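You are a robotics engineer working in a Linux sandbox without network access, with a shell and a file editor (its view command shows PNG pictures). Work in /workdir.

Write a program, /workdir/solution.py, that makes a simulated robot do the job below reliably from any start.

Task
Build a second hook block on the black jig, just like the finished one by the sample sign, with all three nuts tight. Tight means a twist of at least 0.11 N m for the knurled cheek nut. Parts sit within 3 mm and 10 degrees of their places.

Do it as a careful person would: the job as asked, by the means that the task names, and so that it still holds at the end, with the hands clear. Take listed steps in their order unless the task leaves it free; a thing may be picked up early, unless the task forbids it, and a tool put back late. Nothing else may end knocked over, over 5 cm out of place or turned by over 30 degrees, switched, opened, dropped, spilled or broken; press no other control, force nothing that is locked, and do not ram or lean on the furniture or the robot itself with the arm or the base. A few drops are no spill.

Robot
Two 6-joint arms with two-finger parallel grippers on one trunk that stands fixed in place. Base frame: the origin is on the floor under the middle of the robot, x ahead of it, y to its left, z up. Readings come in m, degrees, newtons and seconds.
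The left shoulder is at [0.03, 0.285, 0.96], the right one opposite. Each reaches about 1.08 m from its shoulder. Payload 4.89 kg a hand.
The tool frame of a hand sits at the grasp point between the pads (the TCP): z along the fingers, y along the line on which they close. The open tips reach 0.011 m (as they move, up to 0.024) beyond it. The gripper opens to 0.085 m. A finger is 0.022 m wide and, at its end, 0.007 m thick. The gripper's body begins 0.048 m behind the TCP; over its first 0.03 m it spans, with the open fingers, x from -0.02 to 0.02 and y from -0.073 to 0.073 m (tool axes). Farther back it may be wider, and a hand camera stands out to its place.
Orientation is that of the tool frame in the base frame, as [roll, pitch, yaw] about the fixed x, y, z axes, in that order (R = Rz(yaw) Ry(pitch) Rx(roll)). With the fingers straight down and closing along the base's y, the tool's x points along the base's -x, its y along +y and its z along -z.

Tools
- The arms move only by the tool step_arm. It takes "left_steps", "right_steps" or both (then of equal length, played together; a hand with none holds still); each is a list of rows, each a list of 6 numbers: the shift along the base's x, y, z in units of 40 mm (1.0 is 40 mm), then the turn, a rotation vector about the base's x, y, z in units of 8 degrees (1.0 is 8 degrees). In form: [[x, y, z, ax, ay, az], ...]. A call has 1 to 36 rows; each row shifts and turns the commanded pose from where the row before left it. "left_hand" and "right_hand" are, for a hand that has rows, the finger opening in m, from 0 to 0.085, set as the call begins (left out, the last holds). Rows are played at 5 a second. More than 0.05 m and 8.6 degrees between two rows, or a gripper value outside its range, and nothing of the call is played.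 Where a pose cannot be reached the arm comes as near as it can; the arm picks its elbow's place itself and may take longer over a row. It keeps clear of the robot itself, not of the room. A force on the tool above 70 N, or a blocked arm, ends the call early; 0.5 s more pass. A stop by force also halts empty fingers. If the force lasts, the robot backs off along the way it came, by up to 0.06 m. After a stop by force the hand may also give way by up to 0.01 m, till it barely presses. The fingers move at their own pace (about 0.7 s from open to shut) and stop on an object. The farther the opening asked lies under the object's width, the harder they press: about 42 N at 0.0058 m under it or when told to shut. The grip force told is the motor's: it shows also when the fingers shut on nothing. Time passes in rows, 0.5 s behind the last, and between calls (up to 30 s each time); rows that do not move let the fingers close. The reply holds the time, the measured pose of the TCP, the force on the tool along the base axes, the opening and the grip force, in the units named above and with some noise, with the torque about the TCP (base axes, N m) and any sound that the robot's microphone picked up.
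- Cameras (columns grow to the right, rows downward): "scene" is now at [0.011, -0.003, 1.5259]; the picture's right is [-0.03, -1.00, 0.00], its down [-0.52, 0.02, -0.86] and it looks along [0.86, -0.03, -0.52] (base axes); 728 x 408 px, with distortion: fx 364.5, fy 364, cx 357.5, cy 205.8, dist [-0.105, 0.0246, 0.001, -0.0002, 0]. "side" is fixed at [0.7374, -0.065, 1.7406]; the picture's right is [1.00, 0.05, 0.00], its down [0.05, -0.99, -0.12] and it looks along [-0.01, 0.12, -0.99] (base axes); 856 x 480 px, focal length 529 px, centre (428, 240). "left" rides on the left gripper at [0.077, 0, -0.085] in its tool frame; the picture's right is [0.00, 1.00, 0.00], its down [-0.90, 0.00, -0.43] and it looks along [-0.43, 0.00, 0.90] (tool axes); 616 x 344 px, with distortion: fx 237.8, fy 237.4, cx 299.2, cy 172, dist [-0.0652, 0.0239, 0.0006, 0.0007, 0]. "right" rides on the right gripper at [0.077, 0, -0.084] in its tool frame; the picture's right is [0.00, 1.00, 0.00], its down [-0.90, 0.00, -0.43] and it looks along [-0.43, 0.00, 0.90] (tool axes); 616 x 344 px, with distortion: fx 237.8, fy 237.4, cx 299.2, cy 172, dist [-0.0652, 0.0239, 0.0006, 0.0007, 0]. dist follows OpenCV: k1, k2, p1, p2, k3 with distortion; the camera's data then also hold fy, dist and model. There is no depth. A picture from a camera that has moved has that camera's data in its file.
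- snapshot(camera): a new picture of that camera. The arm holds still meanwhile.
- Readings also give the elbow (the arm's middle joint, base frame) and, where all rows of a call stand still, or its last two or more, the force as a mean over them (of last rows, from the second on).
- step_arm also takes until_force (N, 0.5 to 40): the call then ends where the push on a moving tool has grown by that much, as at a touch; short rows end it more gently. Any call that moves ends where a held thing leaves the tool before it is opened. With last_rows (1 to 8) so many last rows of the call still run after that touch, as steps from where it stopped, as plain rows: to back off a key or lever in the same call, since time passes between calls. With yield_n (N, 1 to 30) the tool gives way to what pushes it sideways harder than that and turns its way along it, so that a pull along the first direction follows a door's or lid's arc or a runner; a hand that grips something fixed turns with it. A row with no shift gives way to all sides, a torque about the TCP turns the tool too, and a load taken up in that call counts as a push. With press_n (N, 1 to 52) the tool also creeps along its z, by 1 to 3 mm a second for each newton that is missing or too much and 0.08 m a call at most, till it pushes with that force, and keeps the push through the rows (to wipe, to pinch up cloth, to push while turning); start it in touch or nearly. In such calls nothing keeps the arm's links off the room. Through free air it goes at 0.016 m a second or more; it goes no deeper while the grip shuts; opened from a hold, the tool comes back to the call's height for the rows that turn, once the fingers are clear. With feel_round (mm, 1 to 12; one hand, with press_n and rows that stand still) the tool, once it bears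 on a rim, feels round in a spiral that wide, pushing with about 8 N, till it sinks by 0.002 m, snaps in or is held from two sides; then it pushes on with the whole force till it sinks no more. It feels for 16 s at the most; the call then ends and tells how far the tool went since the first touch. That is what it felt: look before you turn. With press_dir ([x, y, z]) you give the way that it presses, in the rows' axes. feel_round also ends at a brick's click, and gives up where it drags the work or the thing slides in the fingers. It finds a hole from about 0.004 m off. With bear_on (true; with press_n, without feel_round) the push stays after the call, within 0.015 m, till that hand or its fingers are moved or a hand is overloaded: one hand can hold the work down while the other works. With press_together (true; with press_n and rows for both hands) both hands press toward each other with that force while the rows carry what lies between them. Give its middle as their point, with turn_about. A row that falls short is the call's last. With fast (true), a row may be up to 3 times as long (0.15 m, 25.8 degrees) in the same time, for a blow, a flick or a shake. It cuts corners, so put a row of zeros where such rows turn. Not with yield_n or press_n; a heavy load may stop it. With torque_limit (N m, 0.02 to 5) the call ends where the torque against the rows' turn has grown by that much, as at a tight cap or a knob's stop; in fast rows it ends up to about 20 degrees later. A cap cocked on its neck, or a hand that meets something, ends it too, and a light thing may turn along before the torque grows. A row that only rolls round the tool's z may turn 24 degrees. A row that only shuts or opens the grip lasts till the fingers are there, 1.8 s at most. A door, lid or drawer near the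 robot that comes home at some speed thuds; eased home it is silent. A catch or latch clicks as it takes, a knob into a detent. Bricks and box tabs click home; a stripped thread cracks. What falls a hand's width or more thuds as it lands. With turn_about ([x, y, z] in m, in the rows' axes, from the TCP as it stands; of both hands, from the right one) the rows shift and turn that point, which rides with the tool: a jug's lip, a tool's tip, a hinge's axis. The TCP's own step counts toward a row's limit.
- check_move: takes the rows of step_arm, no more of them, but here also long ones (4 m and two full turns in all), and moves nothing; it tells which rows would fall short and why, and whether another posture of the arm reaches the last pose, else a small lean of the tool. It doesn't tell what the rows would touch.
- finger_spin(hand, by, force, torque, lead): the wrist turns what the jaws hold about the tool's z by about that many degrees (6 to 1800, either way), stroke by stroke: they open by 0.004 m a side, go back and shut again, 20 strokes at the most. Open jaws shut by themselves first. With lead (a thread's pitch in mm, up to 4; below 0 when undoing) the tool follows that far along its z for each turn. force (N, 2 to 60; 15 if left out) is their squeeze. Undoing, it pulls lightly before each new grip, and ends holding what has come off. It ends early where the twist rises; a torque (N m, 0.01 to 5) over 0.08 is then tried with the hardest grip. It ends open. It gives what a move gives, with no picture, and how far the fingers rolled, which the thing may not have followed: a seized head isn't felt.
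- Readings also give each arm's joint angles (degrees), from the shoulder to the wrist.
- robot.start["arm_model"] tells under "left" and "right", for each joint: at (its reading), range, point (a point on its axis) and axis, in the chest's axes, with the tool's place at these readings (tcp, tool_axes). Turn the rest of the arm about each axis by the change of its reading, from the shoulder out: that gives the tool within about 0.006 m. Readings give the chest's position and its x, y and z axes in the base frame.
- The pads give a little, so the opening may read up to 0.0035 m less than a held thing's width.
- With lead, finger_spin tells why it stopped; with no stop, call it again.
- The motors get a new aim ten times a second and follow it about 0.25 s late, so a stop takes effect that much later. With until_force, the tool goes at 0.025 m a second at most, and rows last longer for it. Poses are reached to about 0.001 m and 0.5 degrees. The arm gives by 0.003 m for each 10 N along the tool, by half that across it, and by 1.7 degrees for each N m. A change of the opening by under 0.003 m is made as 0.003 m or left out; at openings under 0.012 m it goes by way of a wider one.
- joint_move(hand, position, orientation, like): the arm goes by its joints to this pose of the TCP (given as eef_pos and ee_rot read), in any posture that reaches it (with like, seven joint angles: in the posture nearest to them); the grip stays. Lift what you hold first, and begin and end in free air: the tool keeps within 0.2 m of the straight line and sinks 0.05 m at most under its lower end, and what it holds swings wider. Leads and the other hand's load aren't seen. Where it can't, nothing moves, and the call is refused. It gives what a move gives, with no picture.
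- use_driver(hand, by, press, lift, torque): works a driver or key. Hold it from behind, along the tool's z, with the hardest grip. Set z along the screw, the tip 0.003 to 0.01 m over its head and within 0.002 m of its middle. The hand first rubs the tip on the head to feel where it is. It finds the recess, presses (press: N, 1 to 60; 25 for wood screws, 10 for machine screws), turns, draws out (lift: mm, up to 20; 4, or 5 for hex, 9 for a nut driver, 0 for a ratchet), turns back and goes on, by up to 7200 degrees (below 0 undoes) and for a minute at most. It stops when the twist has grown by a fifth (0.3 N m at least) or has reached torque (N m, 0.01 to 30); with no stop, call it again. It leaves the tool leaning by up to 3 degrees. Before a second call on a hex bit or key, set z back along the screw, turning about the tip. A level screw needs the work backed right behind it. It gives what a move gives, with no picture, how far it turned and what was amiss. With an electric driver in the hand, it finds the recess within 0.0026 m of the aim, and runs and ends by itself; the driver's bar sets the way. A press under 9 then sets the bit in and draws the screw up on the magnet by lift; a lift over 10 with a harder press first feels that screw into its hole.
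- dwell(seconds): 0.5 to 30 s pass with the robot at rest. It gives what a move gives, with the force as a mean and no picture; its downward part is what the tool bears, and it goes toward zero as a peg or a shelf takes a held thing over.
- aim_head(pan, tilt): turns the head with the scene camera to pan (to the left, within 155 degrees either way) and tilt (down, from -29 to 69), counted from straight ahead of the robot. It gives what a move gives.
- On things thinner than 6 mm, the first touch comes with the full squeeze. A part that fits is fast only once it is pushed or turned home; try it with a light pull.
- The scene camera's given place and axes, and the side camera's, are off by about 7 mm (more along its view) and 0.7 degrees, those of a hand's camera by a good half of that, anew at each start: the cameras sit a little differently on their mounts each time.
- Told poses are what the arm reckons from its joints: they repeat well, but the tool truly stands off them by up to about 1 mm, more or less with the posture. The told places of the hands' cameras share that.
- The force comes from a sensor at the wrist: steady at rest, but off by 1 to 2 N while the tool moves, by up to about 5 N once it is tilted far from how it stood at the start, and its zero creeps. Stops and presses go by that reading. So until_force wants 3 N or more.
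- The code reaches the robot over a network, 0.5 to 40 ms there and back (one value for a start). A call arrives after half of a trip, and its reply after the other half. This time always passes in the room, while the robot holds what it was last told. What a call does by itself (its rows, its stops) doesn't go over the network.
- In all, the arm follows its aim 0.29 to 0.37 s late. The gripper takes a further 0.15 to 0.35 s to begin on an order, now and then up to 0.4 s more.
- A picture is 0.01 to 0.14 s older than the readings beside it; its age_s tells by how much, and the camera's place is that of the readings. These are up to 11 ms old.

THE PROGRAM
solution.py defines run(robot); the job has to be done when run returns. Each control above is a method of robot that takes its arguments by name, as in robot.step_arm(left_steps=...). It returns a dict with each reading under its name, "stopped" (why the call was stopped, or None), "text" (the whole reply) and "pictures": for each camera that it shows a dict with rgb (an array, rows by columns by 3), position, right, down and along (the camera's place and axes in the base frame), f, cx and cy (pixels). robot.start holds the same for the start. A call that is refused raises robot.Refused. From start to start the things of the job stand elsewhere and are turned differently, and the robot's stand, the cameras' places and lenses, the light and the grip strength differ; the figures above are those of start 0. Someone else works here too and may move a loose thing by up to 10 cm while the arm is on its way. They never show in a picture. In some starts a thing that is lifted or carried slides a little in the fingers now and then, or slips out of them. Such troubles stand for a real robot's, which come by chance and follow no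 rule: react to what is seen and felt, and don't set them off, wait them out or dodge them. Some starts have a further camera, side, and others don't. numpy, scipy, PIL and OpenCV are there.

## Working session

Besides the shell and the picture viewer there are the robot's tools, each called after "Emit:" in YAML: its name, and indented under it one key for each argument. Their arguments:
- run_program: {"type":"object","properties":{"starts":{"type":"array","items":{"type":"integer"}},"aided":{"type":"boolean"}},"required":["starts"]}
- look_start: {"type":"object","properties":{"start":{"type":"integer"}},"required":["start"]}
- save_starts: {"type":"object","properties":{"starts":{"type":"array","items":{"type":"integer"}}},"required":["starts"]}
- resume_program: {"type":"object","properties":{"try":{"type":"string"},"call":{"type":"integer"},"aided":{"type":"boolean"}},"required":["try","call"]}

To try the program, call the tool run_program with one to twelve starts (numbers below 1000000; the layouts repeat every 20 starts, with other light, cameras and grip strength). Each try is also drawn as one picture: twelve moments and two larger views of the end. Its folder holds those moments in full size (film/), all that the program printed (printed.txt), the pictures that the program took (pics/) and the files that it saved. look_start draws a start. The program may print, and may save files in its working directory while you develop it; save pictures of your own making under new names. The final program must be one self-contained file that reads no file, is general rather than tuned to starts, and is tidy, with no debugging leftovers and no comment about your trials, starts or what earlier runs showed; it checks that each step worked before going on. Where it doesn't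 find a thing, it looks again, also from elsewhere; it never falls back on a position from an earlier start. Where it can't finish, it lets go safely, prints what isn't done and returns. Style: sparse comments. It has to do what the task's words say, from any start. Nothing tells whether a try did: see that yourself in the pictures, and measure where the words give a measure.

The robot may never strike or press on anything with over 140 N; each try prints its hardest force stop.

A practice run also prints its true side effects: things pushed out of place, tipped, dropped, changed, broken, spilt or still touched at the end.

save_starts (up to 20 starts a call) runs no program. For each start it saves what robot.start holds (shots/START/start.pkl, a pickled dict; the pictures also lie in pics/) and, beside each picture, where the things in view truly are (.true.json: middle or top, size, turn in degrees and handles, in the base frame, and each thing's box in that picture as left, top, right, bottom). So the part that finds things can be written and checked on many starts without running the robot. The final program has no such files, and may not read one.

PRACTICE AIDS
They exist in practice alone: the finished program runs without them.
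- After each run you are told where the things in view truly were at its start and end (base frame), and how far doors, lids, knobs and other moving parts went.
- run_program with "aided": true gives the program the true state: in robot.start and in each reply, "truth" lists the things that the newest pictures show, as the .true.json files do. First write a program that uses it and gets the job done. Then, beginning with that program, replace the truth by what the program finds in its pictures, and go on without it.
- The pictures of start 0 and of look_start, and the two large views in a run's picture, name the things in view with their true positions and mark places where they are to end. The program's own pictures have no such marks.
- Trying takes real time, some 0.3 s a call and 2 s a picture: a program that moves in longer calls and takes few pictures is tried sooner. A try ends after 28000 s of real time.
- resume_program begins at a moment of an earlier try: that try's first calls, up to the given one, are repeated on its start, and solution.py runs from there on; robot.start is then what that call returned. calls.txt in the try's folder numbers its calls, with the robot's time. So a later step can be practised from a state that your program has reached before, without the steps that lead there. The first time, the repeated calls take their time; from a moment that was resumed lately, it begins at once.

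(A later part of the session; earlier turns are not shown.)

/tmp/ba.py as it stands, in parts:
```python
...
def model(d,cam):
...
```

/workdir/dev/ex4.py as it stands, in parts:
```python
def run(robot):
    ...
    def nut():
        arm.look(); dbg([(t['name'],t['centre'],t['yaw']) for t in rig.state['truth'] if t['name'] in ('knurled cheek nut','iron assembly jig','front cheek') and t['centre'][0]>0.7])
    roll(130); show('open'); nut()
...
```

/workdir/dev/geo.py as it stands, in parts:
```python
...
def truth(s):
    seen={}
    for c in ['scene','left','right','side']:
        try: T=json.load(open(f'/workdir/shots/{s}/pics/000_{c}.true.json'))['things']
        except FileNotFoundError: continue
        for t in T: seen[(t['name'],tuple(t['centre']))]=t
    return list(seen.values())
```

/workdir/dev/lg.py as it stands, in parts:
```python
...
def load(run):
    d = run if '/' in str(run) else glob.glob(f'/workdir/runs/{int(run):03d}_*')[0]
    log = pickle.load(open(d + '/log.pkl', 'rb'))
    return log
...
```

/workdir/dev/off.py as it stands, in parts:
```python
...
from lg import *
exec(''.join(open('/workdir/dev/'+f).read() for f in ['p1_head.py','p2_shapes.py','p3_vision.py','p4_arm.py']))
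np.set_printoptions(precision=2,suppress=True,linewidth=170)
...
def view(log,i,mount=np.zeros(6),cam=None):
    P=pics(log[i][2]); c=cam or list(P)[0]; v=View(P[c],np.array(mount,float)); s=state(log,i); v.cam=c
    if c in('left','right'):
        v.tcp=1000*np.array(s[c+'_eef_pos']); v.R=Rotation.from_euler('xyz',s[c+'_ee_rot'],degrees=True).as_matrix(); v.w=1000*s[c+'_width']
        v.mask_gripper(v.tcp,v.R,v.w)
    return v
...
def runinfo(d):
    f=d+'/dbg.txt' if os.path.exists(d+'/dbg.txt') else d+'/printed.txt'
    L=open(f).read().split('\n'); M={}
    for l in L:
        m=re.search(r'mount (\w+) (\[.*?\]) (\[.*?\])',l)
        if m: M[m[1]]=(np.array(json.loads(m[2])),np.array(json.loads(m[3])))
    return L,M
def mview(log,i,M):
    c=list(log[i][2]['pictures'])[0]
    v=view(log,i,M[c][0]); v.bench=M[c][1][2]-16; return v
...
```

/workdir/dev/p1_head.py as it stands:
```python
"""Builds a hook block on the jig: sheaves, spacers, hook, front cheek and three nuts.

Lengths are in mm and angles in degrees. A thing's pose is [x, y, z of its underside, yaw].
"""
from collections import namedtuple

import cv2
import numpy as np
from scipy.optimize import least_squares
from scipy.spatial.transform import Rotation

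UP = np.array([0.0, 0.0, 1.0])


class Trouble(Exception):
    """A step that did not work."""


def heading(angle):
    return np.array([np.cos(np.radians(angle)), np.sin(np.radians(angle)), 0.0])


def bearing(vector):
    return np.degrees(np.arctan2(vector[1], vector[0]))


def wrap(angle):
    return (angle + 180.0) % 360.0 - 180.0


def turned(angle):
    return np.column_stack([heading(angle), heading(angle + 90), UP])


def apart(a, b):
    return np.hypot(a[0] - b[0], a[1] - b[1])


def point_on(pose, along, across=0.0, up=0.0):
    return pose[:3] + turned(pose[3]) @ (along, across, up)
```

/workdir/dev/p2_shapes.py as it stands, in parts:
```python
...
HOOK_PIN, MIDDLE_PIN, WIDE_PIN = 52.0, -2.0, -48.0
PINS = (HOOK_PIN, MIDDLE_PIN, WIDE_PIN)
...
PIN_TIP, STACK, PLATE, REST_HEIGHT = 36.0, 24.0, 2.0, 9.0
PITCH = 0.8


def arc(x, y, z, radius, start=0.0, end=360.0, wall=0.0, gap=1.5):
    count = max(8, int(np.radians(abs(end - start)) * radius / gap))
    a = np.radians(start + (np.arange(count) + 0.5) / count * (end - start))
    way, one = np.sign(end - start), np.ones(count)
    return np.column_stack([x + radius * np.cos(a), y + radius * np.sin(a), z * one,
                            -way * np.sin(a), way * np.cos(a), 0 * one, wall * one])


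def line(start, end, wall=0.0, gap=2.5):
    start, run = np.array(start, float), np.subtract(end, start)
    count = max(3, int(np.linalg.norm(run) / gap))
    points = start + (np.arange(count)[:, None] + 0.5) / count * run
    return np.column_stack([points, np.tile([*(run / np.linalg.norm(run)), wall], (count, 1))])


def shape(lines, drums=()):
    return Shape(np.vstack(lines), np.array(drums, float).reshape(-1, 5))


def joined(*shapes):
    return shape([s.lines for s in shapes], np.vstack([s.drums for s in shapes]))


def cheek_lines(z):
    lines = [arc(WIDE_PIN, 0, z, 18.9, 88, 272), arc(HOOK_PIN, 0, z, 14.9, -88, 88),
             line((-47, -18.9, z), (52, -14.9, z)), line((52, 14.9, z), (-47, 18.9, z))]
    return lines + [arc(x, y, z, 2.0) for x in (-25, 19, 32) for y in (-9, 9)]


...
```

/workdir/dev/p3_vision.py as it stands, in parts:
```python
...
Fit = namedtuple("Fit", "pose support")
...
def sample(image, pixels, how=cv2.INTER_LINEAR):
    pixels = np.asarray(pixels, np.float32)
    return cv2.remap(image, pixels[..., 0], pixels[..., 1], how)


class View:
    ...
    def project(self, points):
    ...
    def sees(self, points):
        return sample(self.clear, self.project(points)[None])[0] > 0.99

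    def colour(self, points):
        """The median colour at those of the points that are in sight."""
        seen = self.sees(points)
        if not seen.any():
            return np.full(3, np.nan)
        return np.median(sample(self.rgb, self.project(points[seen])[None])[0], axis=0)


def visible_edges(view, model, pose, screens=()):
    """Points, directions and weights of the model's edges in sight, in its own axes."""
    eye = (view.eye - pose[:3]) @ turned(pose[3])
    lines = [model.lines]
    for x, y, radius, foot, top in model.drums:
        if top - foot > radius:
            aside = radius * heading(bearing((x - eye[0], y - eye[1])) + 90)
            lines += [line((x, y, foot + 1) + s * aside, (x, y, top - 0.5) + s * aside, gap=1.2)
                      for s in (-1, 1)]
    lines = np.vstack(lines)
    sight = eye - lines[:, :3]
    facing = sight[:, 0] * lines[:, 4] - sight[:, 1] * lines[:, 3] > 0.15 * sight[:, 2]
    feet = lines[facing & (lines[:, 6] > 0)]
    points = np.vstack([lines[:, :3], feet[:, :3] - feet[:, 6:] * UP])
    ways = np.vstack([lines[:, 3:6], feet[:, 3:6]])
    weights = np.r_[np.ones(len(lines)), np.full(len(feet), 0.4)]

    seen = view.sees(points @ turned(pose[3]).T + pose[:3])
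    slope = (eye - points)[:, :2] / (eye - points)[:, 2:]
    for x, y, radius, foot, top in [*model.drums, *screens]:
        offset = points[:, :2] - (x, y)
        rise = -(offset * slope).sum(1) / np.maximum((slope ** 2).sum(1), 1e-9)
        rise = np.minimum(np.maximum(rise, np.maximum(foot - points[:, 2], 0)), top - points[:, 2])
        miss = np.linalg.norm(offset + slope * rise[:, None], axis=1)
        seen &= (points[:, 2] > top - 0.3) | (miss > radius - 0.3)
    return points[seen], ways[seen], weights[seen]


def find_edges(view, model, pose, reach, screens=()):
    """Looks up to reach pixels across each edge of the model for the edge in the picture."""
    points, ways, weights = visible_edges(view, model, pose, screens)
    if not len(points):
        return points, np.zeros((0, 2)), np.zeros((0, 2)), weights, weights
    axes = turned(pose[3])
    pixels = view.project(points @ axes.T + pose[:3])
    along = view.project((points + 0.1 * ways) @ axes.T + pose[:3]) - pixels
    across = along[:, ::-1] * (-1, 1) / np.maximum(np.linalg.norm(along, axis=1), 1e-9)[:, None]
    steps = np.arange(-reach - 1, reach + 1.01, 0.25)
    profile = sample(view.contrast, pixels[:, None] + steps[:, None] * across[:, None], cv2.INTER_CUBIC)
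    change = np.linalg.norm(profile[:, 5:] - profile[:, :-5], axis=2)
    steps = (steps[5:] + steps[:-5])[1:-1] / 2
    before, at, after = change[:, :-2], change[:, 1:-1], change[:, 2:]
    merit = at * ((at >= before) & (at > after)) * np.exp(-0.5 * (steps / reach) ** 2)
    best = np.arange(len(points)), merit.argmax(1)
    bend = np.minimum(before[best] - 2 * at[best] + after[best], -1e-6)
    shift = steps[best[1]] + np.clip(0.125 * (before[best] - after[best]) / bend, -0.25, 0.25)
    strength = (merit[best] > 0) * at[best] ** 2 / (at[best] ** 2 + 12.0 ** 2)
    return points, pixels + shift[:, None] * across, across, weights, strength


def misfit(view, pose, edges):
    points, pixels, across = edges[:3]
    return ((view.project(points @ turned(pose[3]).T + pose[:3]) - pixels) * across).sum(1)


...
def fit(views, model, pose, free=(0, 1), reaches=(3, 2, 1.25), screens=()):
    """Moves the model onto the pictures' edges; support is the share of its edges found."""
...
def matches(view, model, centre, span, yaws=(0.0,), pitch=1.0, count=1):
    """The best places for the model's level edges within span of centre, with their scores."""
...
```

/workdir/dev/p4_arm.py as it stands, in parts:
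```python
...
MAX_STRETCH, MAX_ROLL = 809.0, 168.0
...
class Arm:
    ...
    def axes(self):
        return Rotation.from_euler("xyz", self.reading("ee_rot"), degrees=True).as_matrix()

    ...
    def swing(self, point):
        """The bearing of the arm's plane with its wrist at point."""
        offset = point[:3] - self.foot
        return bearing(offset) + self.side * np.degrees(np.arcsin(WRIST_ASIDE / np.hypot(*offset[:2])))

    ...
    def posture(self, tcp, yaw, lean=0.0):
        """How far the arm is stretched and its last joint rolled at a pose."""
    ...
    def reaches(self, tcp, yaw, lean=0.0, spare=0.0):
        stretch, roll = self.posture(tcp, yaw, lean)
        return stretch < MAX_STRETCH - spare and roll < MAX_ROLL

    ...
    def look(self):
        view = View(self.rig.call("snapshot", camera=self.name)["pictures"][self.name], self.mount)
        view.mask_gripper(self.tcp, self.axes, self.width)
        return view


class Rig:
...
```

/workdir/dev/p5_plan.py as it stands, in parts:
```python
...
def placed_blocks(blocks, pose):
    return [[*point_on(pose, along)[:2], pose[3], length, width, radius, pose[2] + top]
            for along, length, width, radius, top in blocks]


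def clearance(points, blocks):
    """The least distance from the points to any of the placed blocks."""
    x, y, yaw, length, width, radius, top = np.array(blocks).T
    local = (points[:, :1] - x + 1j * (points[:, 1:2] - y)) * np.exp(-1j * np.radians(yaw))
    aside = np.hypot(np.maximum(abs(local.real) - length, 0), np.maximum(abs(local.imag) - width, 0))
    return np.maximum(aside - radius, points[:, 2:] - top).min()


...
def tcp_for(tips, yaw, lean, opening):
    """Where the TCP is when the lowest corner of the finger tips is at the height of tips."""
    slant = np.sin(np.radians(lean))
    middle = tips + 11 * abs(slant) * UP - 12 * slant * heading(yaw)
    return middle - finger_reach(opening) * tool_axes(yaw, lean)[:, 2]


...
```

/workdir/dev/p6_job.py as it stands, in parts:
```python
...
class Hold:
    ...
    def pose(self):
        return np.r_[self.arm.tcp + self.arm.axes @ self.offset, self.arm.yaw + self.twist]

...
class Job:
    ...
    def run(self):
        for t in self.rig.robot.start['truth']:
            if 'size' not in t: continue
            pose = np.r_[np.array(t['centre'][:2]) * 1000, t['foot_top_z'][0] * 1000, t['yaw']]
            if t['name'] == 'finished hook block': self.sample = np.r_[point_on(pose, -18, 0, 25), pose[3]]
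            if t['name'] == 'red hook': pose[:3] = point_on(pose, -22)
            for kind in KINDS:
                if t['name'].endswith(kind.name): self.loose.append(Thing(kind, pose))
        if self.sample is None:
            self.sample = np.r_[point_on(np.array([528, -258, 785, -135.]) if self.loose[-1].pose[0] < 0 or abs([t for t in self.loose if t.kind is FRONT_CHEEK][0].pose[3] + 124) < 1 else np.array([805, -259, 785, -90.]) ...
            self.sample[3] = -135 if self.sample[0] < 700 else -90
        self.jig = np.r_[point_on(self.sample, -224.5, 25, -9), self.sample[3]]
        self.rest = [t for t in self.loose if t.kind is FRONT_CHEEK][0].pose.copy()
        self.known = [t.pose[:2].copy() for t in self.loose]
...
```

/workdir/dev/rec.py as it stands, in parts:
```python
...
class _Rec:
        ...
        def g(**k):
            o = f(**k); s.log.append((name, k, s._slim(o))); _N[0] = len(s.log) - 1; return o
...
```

```bash
cd /workdir; cat dev/geo.py; cat > /tmp/r.py <<'E'
import sys,pickle; sys.path.insert(0,'dev')
from off import *
import geo
exec(open('dev/p5_plan.py').read())
class R: start={}
rig=Rig(R)
for s in range(20):
    T=geo.truth(s); sm=[t for t in T if t['name']=='finished hook block']
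    if not sm: print(s,'no sample'); continue
    t=sm[0]; pose=np.r_[np.array(t['centre'][:2])*1000,776,t['yaw']]
    jig=np.r_[point_on(pose,-242.5,25),pose[3]]
    far=max(min(apart(point_on(jig,x),a.foot) for a in rig.arms) for x in PINS)
    print(s,jig,round(far))
    if far<890: continue
    for x in PINS:
        p=point_on(jig,x,0,27)
        out=[]
        for a in rig.arms:
            for lean in (0,5,10,15,20,25,-10,-15,-20,-25):
                ys=np.arange(-168,169,4.)+a.swing(p)+180
                ok=[]
                for y in ys:
                    tcp=tcp_for(p,y,lean,20); tcp[:2]=p[:2]
                    ok.append(a.reaches(tcp+20*UP,y,lean,4))
                if any(ok): out.append(f'{a.name[0]}{lean}:{sum(ok)*4}')
        print('   pin',x,out)
    for a in rig.arms:
        for off in (-25,0,25):
            out=[]
            for flip in (0,180):
                for lean in range(-40,41,8):
                    p=point_on(jig,off,0,24-4.5); y=jig[3]+flip
                    st,ro=a.posture(tcp_for(p,y,lean,35)+22*UP,y,lean)
                    if st<MAX_STRETCH and ro<MAX_ROLL: out.append(f'{flip}/{lean}:{st:.0f}')
            print('   cheek',a.name,off,out[:9])
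E
python3 /tmp/r.py
```

```text
import numpy as np, cv2, pickle, json
def project(pic, P):
    P=np.asarray(P,float)-pic['position']
    x=P@pic['right']; y=P@pic['down']; z=P@pic['along']
    x=x/z; y=y/z
    k1,k2,p1,p2,k3=pic.get('dist',np.zeros(5))
    r=x*x+y*y; g=1+r*(k1+r*(k2+r*k3))
    xd=x*g+2*p1*x*y+p2*(r+2*x*x); yd=y*g+p1*(r+2*y*y)+2*p2*x*y
    return np.stack([pic['f']*xd+pic['cx'], pic.get('fy',pic['f'])*yd+pic['cy']],-1)
def ortho(pic, c, half, res, z, yaw=0):
    hx,hy=half if hasattr(half,'__len__') else (half,half)
    u=np.arange(-hx,hx+res/2,res); v=np.arange(hy,-hy-res/2,-res)
    U,V=np.meshgrid(u,v); ca,sa=np.cos(np.radians(yaw)),np.sin(np.radians(yaw))
    P=np.stack([c[0]+ca*U-sa*V,c[1]+sa*U+ca*V,U*0+z],-1)
    m=project(pic,P).astype(np.float32)
    return cv2.remap(pic['rgb'],m[...,0],m[...,1],cv2.INTER_CUBIC)
def truth(s):
    seen={}
    for c in ['scene','left','right','side']:
        try: T=json.load(open(f'/workdir/shots/{s}/pics/000_{c}.true.json'))['things']
        except FileNotFoundError: continue
        for t in T: seen[(t['name'],tuple(t['centre']))]=t
    return list(seen.values())
0 [880.  -66.5 776.  -90. ] 913
   pin 52.0 ['l20:44', 'l25:84', 'l-20:24', 'l-25:64', 'r0:336', 'r5:332', 'r10:260', 'r15:228', 'r20:220', 'r25:208', 'r-10:240', 'r-15:208', 'r-20:200', 'r-25:188']
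   pin -2.0 ['l15:84', 'l20:108', 'l25:124', 'l-15:64', 'l-20:88', 'l-25:104', 'r0:336', 'r5:236', 'r10:204', 'r15:196', 'r20:188', 'r25:188', 'r-10:184', 'r-15:176', 'r-20:168', 'r-25:168']
   pin -48.0 ['l10:108', 'l15:132', 'l20:140', 'l25:148', 'l-10:88', 'l-15:112', 'l-20:120', 'l-25:128', 'r5:132', 'r10:156', 'r15:164', 'r20:164', 'r25:164', 'r-10:136', 'r-15:144', 'r-20:144', 'r-25:144']
   cheek left -25 ['0/-40:765', '0/-32:777', '0/-24:791', '0/-16:806', '180/16:806', '180/24:791', '180/32:777', '180/40:765']
   cheek left 0 ['0/-40:775', '0/-32:787', '0/-24:801', '180/24:801', '180/32:787', '180/40:775']
   cheek left 25 ['0/-40:784', '0/-32:797', '180/32:797', '180/40:784']
   cheek right -25 ['0/0:803', '0/8:788', '0/16:774', '0/24:761', '0/32:750', '0/40:740', '180/-40:740', '180/-32:750', '180/-24:761']
   cheek right 0 ['0/-8:807', '0/0:792', '0/8:778', '0/16:765', '0/24:753', '0/32:743', '0/40:734', '180/-40:734', '180/-32:743']
   cheek right 25 ['0/-8:797', '0/0:783', '0/8:770', '0/16:758', '0/24:747', '0/32:737', '0/40:729', '180/-40:729', '180/-32:737']
1 [930.  -16.5 776.  -90. ] 960
   pin 52.0 ['l25:44', 'l-25:24', 'r10:76', 'r15:116', 'r20:132', 'r25:140', 'r-10:56', 'r-15:96', 'r-20:112', 'r-25:120']
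   pin -2.0 ['l20:68', 'l25:96', 'l-20:48', 'l-25:76', 'r15:60', 'r20:96', 'r25:116', 'r-15:40', 'r-20:76', 'r-25:96']
   pin -48.0 ['l15:84', 'l20:108', 'l25:124', 'l-15:64', 'l-20:88', 'l-25:104', 'r20:48', 'r25:84', 'r-20:28', 'r-25:64']
   cheek left -25 ['0/-40:797', '0/-32:808', '180/32:808', '180/40:797']
   cheek left 0 ['0/-40:805', '180/40:805']
   cheek left 25 []
   cheek right -25 ['0/40:802', '180/-40:802']
   cheek right 0 ['0/32:805', '0/40:795', '180/-40:795', '180/-32:805']
   cheek right 25 ['0/24:809', '0/32:798', '0/40:789', '180/-40:789', '180/-32:798', '180/-24:809']
2 [ 752.15  -68.2   776.   -135.  ] 822
3 [ 752.15 -139.2   776.   -135.  ] 791
4 [ 681.15  -68.2   776.   -135.  ] 760
5 [ 681.15  -68.2   776.   -135.  ] 760
6 no sample
7 [ 717.15  108.8   776.   -135.  ] 745
8 no sample
9 [ 646.15   37.8   776.   -135.  ] 711
10 [ 717.15  -33.2   776.   -135.  ] 808
11 [ 681.15    2.8   776.   -135.  ] 759
12 [ 681.15   72.8   776.   -135.  ] 726
13 [830.   83.5 776.  -90. ] 862
14 [ 717.15  -33.2   776.   -135.  ] 808
15 [ 681.15    2.8   776.   -135.  ] 759
16 [ 752.15  -68.2   776.   -135.  ] 822
17 [ 681.15   72.8   776.   -135.  ] 726
18 [ 787.15 -103.2   776.   -135.  ] 838
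19 [ 681.15    2.8   776.   -135.  ] 759
```

```bash
cd /workdir; python3 - <<'E'
import re,glob,json,numpy as np,collections
np.set_printoptions(precision=2,suppress=True,linewidth=200)
D=collections.defaultdict(list)
for f in sorted(glob.glob('runs/01[01]_*/printed.txt')):
    k=None
    for l in open(f):
        m=re.match(r'\[\d+\] found (\D+) (\S+) \[.*?\] (\S+) ',l)
        if m: k=m[1]; D[k,'found rough'].append(float(m[2])); D[k,'found'].append(float(m[3]))
        m=re.match(r'\[\d+\] close (\[.*?\]) (\S+) ',l)
        if m: D[k,'close'].append(float(m[2])); D[k,'close dx'].append(json.loads(m[1])[0])
        m=re.match(r'\[\d+\] gripped (\S+) top (\[.*?\]) held (\[.*?\]) (\S+) (\S+)',l)
        if m: D[k,'gripped'].append(float(m[5])); D[k,'width'].append(float(m[1])); g=json.loads(m[3])
        m=re.match(r'\[\d+\] held (\S+) (\[.*?\]) (\S+) (\S+)',l)
        if m: D[k,'held'].append(float(m[4])); h=json.loads(m[2]); D[k,'held dx'].append(h[0]-g[0]); D[k,'held dyaw'].append(float(m[3]))
        m=re.match(r'\[\d+\] jig (\S+) (\[.*?\]) (\S+)',l)
        if m: D[k,'jig rough'].append(float(m[1])); D[k,'jig'].append(float(m[3]))
        m=re.match(r'\[\d+\] placed (\[.*?\]) (\S+)',l)
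        if m: D[k,'placed'].append(float(m[2])); D[k,'placed d'].append(np.hypot(*json.loads(m[1])[:2]))
for key in sorted(D):
    if key[1]=='held dyaw' and key[0] not in('hook','front cheek'): continue
    v=np.sort(D[key]); print(key, v[:3], round(float(np.median(v)),2), v[-2:])
E
```

```text
('cream sheave', 'close') [0.64 0.65 0.66] 0.7 [0.72 0.77]
('cream sheave', 'close dx') [-0.94 -0.93 -0.77] -0.63 [-0.37  0.13]
('cream sheave', 'found') [0.64 0.7  0.77] 0.83 [0.86 0.89]
('cream sheave', 'found rough') [0.64 0.7  0.74] 0.81 [0.87 0.9 ]
('cream sheave', 'gripped') [0.61 0.62 0.65] 0.67 [0.73 0.75]
('cream sheave', 'held') [0.35 0.59 0.61] 0.68 [0.72 0.72]
('cream sheave', 'held dx') [-0.34 -0.3  -0.21] 0.13 [0.5  1.32]
('cream sheave', 'jig') [0.73 0.76 0.77] 0.77 [0.83 0.84]
('cream sheave', 'jig rough') [0.54 0.58 0.58] 0.64 [0.77 0.84]
('cream sheave', 'placed') [0.63 0.66 0.69] 0.71 [0.83 0.84]
('cream sheave', 'placed d') [0.38 0.46 0.49] 0.82 [1.4  1.43]
('cream sheave', 'width') [29.5 29.5 29.6] 29.6 [29.6 29.7]
('front cheek', 'close') [0.74 0.76 0.8 ] 0.81 [0.83 0.85]
('front cheek', 'close dx') [-0.63 -0.52 -0.52] -0.5 [-0.1  -0.07]
('front cheek', 'found') [0.79 0.81 0.87] 0.89 [0.92 0.93]
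('front cheek', 'found rough') [0.57 0.63 0.64] 0.67 [0.71 0.9 ]
('front cheek', 'gripped') [0.67 0.68 0.72] 0.75 [0.81 0.87]
('front cheek', 'held') [0.65 0.75 0.77] 0.79 [0.8  0.83]
('front cheek', 'held dx') [-0.21  0.01  0.21] 0.28 [0.54 0.59]
('front cheek', 'held dyaw') [-0.16 -0.13 -0.1 ] -0.08 [0.09 0.12]
('front cheek', 'jig') [0.56 0.57 0.61] 0.65 [0.7  0.73]
('front cheek', 'jig rough') [0.3  0.32 0.32] 0.34 [0.37 0.39]
('front cheek', 'placed') [0.68 0.71 0.71] 0.76 [0.83 0.85]
('front cheek', 'placed d') [0.29 0.37 0.41] 0.47 [1.  1.1]
('front cheek', 'width') [35.2 35.2 35.2] 35.2 [35.3 35.3]
('hook', 'close') [0.4  0.49 0.5 ] 0.58 [0.64 0.65]
('hook', 'close dx') [-1.08 -1.   -0.63] -0.48 [-0.28 -0.23]
('hook', 'found') [0.59 0.61 0.64] 0.66 [0.69 0.7 ]
('hook', 'found rough') [0.59 0.66 0.67] 0.69 [0.81 0.88]
('hook', 'gripped') [0.35 0.47 0.47] 0.52 [0.64 0.68]
('hook', 'held') [0.33 0.42 0.42] 0.46 [0.77 0.78]
('hook', 'held dx') [-0.42 -0.33 -0.21] -0.08 [1.18 1.31]
('hook', 'held dyaw') [-3.02 -2.3  -1.62] -0.91 [1.12 2.26]
('hook', 'jig') [0.65 0.68 0.7 ] 0.74 [0.82 0.83]
('hook', 'jig rough') [0.4  0.4  0.41] 0.44 [0.49 0.5 ]
('hook', 'placed') [0.44 0.47 0.48] 0.51 [0.6  0.63]
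('hook', 'placed d') [0.16 0.56 0.78] 0.93 [1.3 1.3]
('hook', 'width') [17.9 18.  18. ] 18.0 [18.  18.1]
('nut', 'close') [0.51 0.52 0.53] 0.68 [0.86 0.9 ]
('nut', 'close dx') [-1.17 -1.14 -0.97] -0.76 [-0.33 -0.22]
('nut', 'found') [0.52 0.58 0.62] 0.92 [0.98 0.99]
('nut', 'found rough') [0.64 0.65 0.66] 0.94 [0.97 0.97]
('nut', 'gripped') [0.61 0.63 0.65] 0.79 [0.85 0.87]
('nut', 'held') [0.6  0.64 0.66] 0.77 [0.84 0.87]
('nut', 'held dx') [-0.46 -0.19 -0.15] 0.1 [0.48 0.57]
('nut', 'jig') [0.51 0.53 0.57] 0.68 [0.86 0.89]
('nut', 'jig rough') [0.49 0.55 0.55] 0.7 [0.83 0.86]
('nut', 'placed') [0.32 0.32 0.32] 0.38 [0.69 0.86]
('nut', 'placed d') [0.21 0.45 0.52] 1.86 [2.66 3.61]
('nut', 'width') [19.5 19.5 19.6] 20.0 [20.1 20.1]
('spacer', 'close') [0.48 0.64 0.66] 0.76 [0.87 0.9 ]
('spacer', 'close dx') [-0.93 -0.8  -0.78] -0.51 [-0.17 -0.05]
('spacer', 'found') [0.78 0.78 0.81] 0.92 [0.97 0.97]
('spacer', 'found rough') [0.8  0.87 0.9 ] 0.92 [0.98 0.98]
('spacer', 'gripped') [0.41 0.51 0.62] 0.72 [0.87 0.91]
('spacer', 'held') [0.37 0.39 0.45] 0.59 [0.82 0.95]
('spacer', 'held dx') [-0.62 -0.41 -0.37] 0.16 [0.56 0.66]
('spacer', 'jig') [0.59 0.61 0.64] 0.7 [0.8  0.84]
('spacer', 'jig rough') [0.38 0.38 0.39] 0.47 [0.58 0.64]
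('spacer', 'placed') [0.34 0.39 0.46] 0.53 [0.69 0.86]
('spacer', 'placed d') [0.18 0.23 0.29] 0.45 [1.07 1.36]
('spacer', 'width') [15.5 15.6 15.6] 15.6 [16.1 16.1]
('teal sheave', 'close') [0.12 0.65 0.69] 0.71 [0.77 0.77]
('teal sheave', 'close dx') [-1.04 -0.92 -0.84] -0.56 [-0.1   0.95]
('teal sheave', 'found') [0.84 0.85 0.88] 0.91 [0.97 0.97]
('teal sheave', 'found rough') [0.88 0.89 0.91] 0.94 [0.97 0.97]
('teal sheave', 'gripped') [0.57 0.6  0.6 ] 0.69 [0.77 0.77]
('teal sheave', 'held') [0.57 0.58 0.64] 0.65 [0.72 0.78]
('teal sheave', 'held dx') [-0.75 -0.65 -0.21] 0.09 [0.42 0.48]
('teal sheave', 'jig') [0.69 0.71 0.71] 0.73 [0.82 0.85]
('teal sheave', 'jig rough') [0.45 0.52 0.54] 0.56 [0.58 0.64]
('teal sheave', 'placed') [0.66 0.67 0.7 ] 0.71 [0.8  0.83]
('teal sheave', 'placed d') [0.04 0.3  0.43] 0.64 [1.28 1.36]
('teal sheave', 'width') [49.5 49.6 49.6] 49.6 [49.7 50. ]
```

```bash
cd /workdir; cat > /tmp/h.py <<'E'
import sys; sys.path.insert(0,'dev')
from off import *
for d in sorted(glob.glob('/workdir/runs/01[01]_*')):
    log=load(d); L,M=runinfo(d); last=None; out=[]
    marks=[(int(l[1:l.index(']')]),l.split()[1]+(':'+l.split()[3] if '===' in l else '')) for l in L if l.startswith('[') and re.match(r'\[\d+\] (===|sunk|placed|over|held|gripped)',l)]
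    n0=[n for n,m in marks if m=='===:hook'][0]; jy=None
    for i in range(n0,len(log)):
        if log[i][0]!='snapshot': continue
        T={t['name']:t for t in log[i][2].get('truth',[])}
        if 'iron assembly jig' in T: jy=T['iron assembly jig']['yaw']
        if 'red hook' in T and jy is not None:
            e=round(wrap(T['red hook']['yaw']-jy))
            if e!=last: out.append(f"{i}{[m for n,m in marks if n<=i][-1]}:{e}")
            last=e
    print(d[-7:],*out[1:])
E
python3 /tmp/h.py
```

```text
_start2 118held:0 193sunk:3 218sunk:2
start13 118gripped:47 121held:0
start18 138held:0 146===:spacer:1 186sunk:0 206sunk:2
_start3 133held:-1 137over:0 145===:spacer:-1
start30 119gripped:-119 122held:0 192sunk:1 233sunk:0 236placed:1
_start4 123held:3
_start5 120gripped:-27 123held:-3
_start7 127gripped:-86 130held:0
_start9 125held:-2 128over:-5 130sunk:-6 137===:spacer:-7
```

```bash
cd /workdir/dev; mkdir -p old; cp p*.py old/
python3 - <<'E'
s=open('p2_shapes.py').read()
a=s.index('def cheek_lines'); 
s=s[:a]+'''def shifted(model, along, up):
    return shape([model.lines + (along, 0, up, 0, 0, 0, 0)], model.drums + (along, 0, 0, up, up))


def cheek_lines(z):
    lines = [arc(WIDE_PIN, 0, z, 18.9, 88, 272), arc(HOOK_PIN, 0, z, 14.9, -88, 88),
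             line((-47, -18.9, z), (52, -14.9, z)), line((52, 14.9, z), (-47, 18.9, z))]
    return lines + [arc(x, y, z, 2.0) for x in (-25, 19, 32) for y in (-9, 9)]


def sheave(radius):
    return shape([arc(0, 0, 24, 4.4, gap=1), arc(0, 0, 24, 7.8), arc(0, 0, 15.3, radius)],
                 [(0, 0, 8, 15.3, 24), (0, 0, radius, 8.7, 15.3)])


SPACER_SHAPE = shape([arc(0, 0, 8, 4.4, gap=1), arc(0, 0, 8, 7.7, wall=7.5)], [(0, 0, 7.7, 0, 8)])
NUT_SHAPE = shape([arc(0, 0, 10, 2.7, gap=0.6), arc(0, 0, 10, 9.5, wall=9)], [(0, 0, 9.5, 0, 10)])
BOWL_SHAPE = shape([arc(BOWL, 0, 8, 14.9, -160, 88, 8), line((37, 10.3, 8), (42.9, 4, 8), 8, 1.5),
                    arc(BOWL, 0, 8, 7.9, 30, -175, 8)])
HOOK_SHAPE = shape([arc(0, 0, 8, 4.4, gap=1), arc(0, 0, 8, 9, 30, 330, 8), BOWL_SHAPE.lines,
                    line((9, -4, 8), (21, -4, 8), 8, 1.5), line((23, 4, 8), (9, 4, 8), 8, 1.5)])
CHEEK_SHAPE = shape(cheek_lines(PLATE) + [arc(x, 0, PLATE, 2.8) for x in PINS])
SAMPLE_SHAPE = shape(cheek_lines(28) + [arc(x, 0, 38, 9.5) for x in PINS])
THREADS = shape([np.zeros((0, 7))], [(x, 0, 2.5, STACK + PLATE, PIN_TIP - 0.6) for x in PINS])
BACK_CHEEK = joined(shape(cheek_lines(0), [(x, 0, 4, 0, 21) for x in PINS]), THREADS)
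CLOSED_BLOCK = joined(shape(cheek_lines(STACK + PLATE)), THREADS)
PEGS = ((-71, 0), (71, 0), (-48, 22.7), (-48, -22.7), (44, 19.1), (44, -19.1))
BASE = shape([arc(x, y, 1.8, 2.8) for x, y in PEGS]
             + [line((-76, -32, -3), (76, -32, -3), 13), line((80, -28, -3), (80, 28, -3), 13),
                line((76, 32, -3), (-76, 32, -3), 13), line((-80, 28, -3), (-80, -28, -3), 13)])
JIG = joined(BASE, BACK_CHEEK)

# width: where the fingers take it. grip: the finger tips' height over its underside.
# blocks: the room it takes (middle along its axis, half length, half width, radius added, height).
# face: points of its own colour. tint: bounds on log(red / green) and log(blue / green) there.
Kind = namedtuple("Kind", "name shape is_round width grip blocks face tint")

TEAL = Kind("teal sheave", sheave(25), True, 50, 2.5, [(0, 0, 0, 25, 16), (0, 0, 0, 8, 24)],
            arc(0, 0, 15.3, 19), ((-4, -0.5), (-0.1, 0.5)))
CREAM = Kind("cream sheave", sheave(15), True, 30, 2.5, [(0, 0, 0, 15, 16), (0, 0, 0, 8, 24)],
             arc(0, 0, 15.3, 12), ((-0.1, -0.5), (0.28, 0.05)))
SPACER = Kind("spacer", SPACER_SHAPE, True, 16, 1.0, [(0, 0, 0, 8, 8)],
              arc(0, 0, 8, 6), ((-0.15, -0.33), (0.2, 0.2)))
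HOOK = Kind("hook", HOOK_SHAPE, False, 18, 1.0, [(12, 12, 0, 9, 8), (BOWL, 0, 0, 15, 8)],
            arc(BOWL, 0, 8, 11.4, -160, 40), ((0.4, -1), (4, 0.6)))
CHEEK = Kind("front cheek", CHEEK_SHAPE, False, 35, -4.5, [(0, 49, 0, 19, PLATE)],
             line((-40, 0, PLATE), (40, 0, PLATE)), ((-0.05, 0.02), (0.8, 1)))
NUT = Kind("nut", NUT_SHAPE, True, 20, 1.0, [(0, 0, 0, 10, 10)],
           arc(0, 0, 10, 6.2), ((-0.05, -1.6), (0.45, -0.25)))
SAMPLE = Kind("sample", SAMPLE_SHAPE, False, 35, 0,
              [(0, 49, 0, 19, 40), (MIDDLE_PIN, 0, 0, 25, 18), (HOOK_PIN + BOWL, 0, 0, 15, 18)],
              line((-35, 0, 28), (-15, 0, 28)), CHEEK.tint)
PARTS = CHEEK, TEAL, HOOK, CREAM, SPACER, NUT

JIG_BLOCKS = [(0, 80, 32, 0, -2)] + [(x, 0, 0, 4, PIN_TIP) for x in PINS]
REST_BLOCKS = [(-40, 5, 22, 0, 0), (46, 5, 22, 0, 0), (3, 43, 5, 0, 0)]

# The build: what goes where along the jig, and at which height over the back cheek.
Seat = namedtuple("Seat", "name kind along height")
SEATS = [Seat("cream sheave", CREAM, WIDE_PIN, 0), Seat("teal sheave", TEAL, MIDDLE_PIN, 0),
         Seat("lower spacer", SPACER, HOOK_PIN, 0), Seat("hook", HOOK, HOOK_PIN, 8),
         Seat("upper spacer", SPACER, HOOK_PIN, 16), Seat("front cheek", CHEEK, 0, STACK),
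         Seat("middle nut", NUT, MIDDLE_PIN, STACK + PLATE),
         Seat("hook end nut", NUT, HOOK_PIN, STACK + PLATE),
         Seat("wide end nut", NUT, WIDE_PIN, STACK + PLATE)]
HOOK_SEAT = SEATS[3]
'''
s=s.replace('''PITCH = 0.8
''','''BOWL = 36.0  # from the hook's eye to the middle of its bowl
PITCH = 0.8
''')
open('p2_shapes.py','w').write(s)

s=open('p3_vision.py').read()
a=s.index('    def colour(self'); b=s.index('def visible_edges')
s=s[:a]+'''    def shows(self, kind, pose):
        """Whether the picture has the kind's colour where its face would be."""
        points = placed(kind.face, pose)
        points = points[self.sees(points)]
        if not len(points):
            return False
        red, green, blue = np.log(np.median(sample(self.rgb, self.project(points)[None])[0], 0) + 8)
        tint = np.array([red - green, blue - green])
        return bool((tint > kind.tint[0]).all() and (tint < kind.tint[1]).all())

    def ahead(self, height):
        """The middle of the part of a level at that height which the camera sees best."""
        return np.r_[self.eye[:2] + 50 * heading(bearing(self.axes[:, 2]))[:2], height]


'''+s[b:]
s=s.replace("seen = view.sees(points @ turned(pose[3]).T + pose[:3])","seen = view.sees(placed(points, pose))")
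s=s.replace('''    axes = turned(pose[3])
    pixels = view.project(points @ axes.T + pose[:3])
    along = view.project((points + 0.1 * ways) @ axes.T + pose[:3]) - pixels
''','''    pixels = view.project(placed(points, pose))
    along = view.project(placed(points + 0.1 * ways, pose)) - pixels
''')
s=s.replace("view.project(points @ turned(pose[3]).T + pose[:3])","view.project(placed(points, pose))")
s=s.rstrip('\n')+'''


def around(yaw, turn, step=1.0):
    return yaw + np.arange(-turn, turn + step / 2, step)


def best_of(fits):
    return max(fits, key=lambda found: found.support)


def search(views, kind, height):
    """Everything in the views that looks like the kind lying at that height, the likeliest first."""
    size = np.hypot(*kind.shape.lines[:, :2].T).max()
    pitch = np.interp(size, (15, 70), (1, 2))
    yaws = (0.0,) if kind.is_round else np.arange(0, 360, 360 / round(1.3 * size))
    rough = [match for view in views
             for match in matches(view, kind.shape, view.ahead(height), 190, yaws, pitch, 8 if kind.is_round else 3)]
    tried, found = [], []
    for pose, score in sorted(rough, key=lambda match: -match.support):
        if score < 0.45 or any(apart(pose, other) < 4 for other in tried):
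            continue
        tried.append(pose)
        whole = [view for view in views if view.sees(placed(kind.shape.lines, pose)).mean() > 0.85]
        nearest = sorted(whole, key=lambda view: apart(view.eye, pose))[:3]
        if any(view.shows(kind, pose) for view in nearest):
            fits = sorted((fit([view], kind.shape, pose, freedom(kind)) for view in nearest),
                          key=lambda each: -each.support)[:2]
            found.append(Fit(fits[0].pose, np.mean([each.support for each in fits])))
    return sorted(found, key=lambda each: -each.support)


def freedom(kind):
    return (0, 1) if kind.is_round else (0, 1, 3)


'''
open('p3_vision.py','w').write(s)
s=open('p1_head.py').read()
s=s.rstrip('\n')+'''


def placed(points, pose):
    return points[:, :3] @ turned(pose[3]).T + pose[:3]


'''
open('p1_head.py','w').write(s)
E
cd ..; cat > /tmp/s.py <<'E'
import sys,time; sys.path.insert(0,'dev')
from off import *
exec(open('dev/p5_plan.py').read())
NAMES={'finished hook block':SAMPLE,**{k.name:k for k in PARTS}}
def truths(T0):
    T=[]
    for t in T0:
        if 'size' not in t: continue
        pose = np.r_[np.array(t['centre'][:2]) * 1000, t['foot_top_z'][0] * 1000, t['yaw']]
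        if t['name'] == 'red hook': pose[:3] = point_on(pose, -22)
        if t['name'] == 'finished hook block': pose[:3] = point_on(pose, -18)
        for n,kind in NAMES.items():
            if t['name'].endswith(n): T.append((kind,pose))
    return T
if __name__=='__main__':
  for d in sorted(glob.glob('/workdir/runs/011_*')):
    log=load(d); L,M=runinfo(d); T=truths(log[0][2]['truth'])
    idx=[i for i,l in enumerate(log) if l[0]=='snapshot'][11:19]
    V=[mview(log,i,M) for i in idx]; t0=time.time(); jig=M['right'][1]
    blocks=placed_blocks(JIG_BLOCKS,jig); out=[]
    for kind in (SAMPLE,)+PARTS:
        s=kind.name[:6]+':'; nneg=0
        for z in ((769,760) if kind is CHEEK else (760,)):
          for f in search(V,kind,z):
            if clearance(np.array([[*f.pose[:2],0]]),blocks)<5: continue
            e=min([apart(p,f.pose) for k,p in T if k is kind]+[99])
            if e<5: s+=' %.2f'%f.support; blocks+=placed_blocks(kind.blocks,f.pose)
            elif nneg<1: s+=' (%.2f@%s)'%(f.support,((f.pose-jig)[:3]@turned(jig[3]))[:2].round().astype(int)); nneg+=1
        out.append(s)
    print(d[-7:],round(time.time()-t0),' '.join(out))
E
python3 /tmp/s.py
```

```text
start13 17 sample: 0.76 front : 0.84 teal s: 0.90 hook: 0.64 (0.38@[290  -1]) cream : 0.87 (0.36@[ -89 -119]) spacer: 0.98 0.92 (0.54@[267 113]) nut: 0.91 0.82 0.77 (0.55@[-229  185])
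start18 16 sample: 0.80 front : 0.92 teal s: 0.92 hook: 0.82 (0.52@[-124 -110]) cream : 0.89 (0.42@[-92  10]) spacer: 0.95 0.94 (0.57@[276 112]) nut: 0.93 0.90 0.84
_start3 16 sample: 0.84 front : 0.91 teal s: 0.94 hook: 0.79 cream : 0.82 (0.51@[160  89]) spacer: 0.96 0.96 (0.55@[276 110]) nut: 0.91 0.87 0.85
start30 17 sample: 0.70 (0.23@[ -20 -146]) front : 0.85 teal s: 0.90 hook: 0.77 (0.48@[-173 -114]) cream : 0.91 (0.35@[250 109]) spacer: 0.93 0.92 (0.50@[276 113]) nut: 0.87 0.86 0.76 (0.42@[-227  185])
_start4 16 sample: 0.84 front : 0.91 teal s: 0.91 hook: 0.82 cream : 0.84 (0.52@[160  90]) spacer: 0.94 0.93 (0.59@[245  53]) nut: 0.93 0.91 0.89 (0.45@[-229  183])
_start5 16 sample: 0.65 front : 0.86 teal s: 0.94 hook: 0.75 cream : 0.83 (0.33@[249 110]) spacer: 0.94 0.93 (0.49@[256 116]) nut: 0.79 0.75 0.73 (0.48@[-229  186])
_start7 16 sample: 0.77 (0.29@[ -16 -147]) front : 0.93 teal s: 0.90 hook: 0.84 (0.43@[288  -2]) cream : 0.82 (0.51@[160  91]) spacer: 0.97 0.94 (0.56@[280 115]) nut: 0.94 0.93 0.87 (0.56@[-228  184])
_start9 16 sample: 0.79 front : 0.94 teal s: 0.92 hook: 0.85 cream : 0.90 (0.61@[159  91]) spacer: 0.96 0.90 (0.56@[276 111]) nut: 0.92 0.86 0.80 (0.62@[-120  167])
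```

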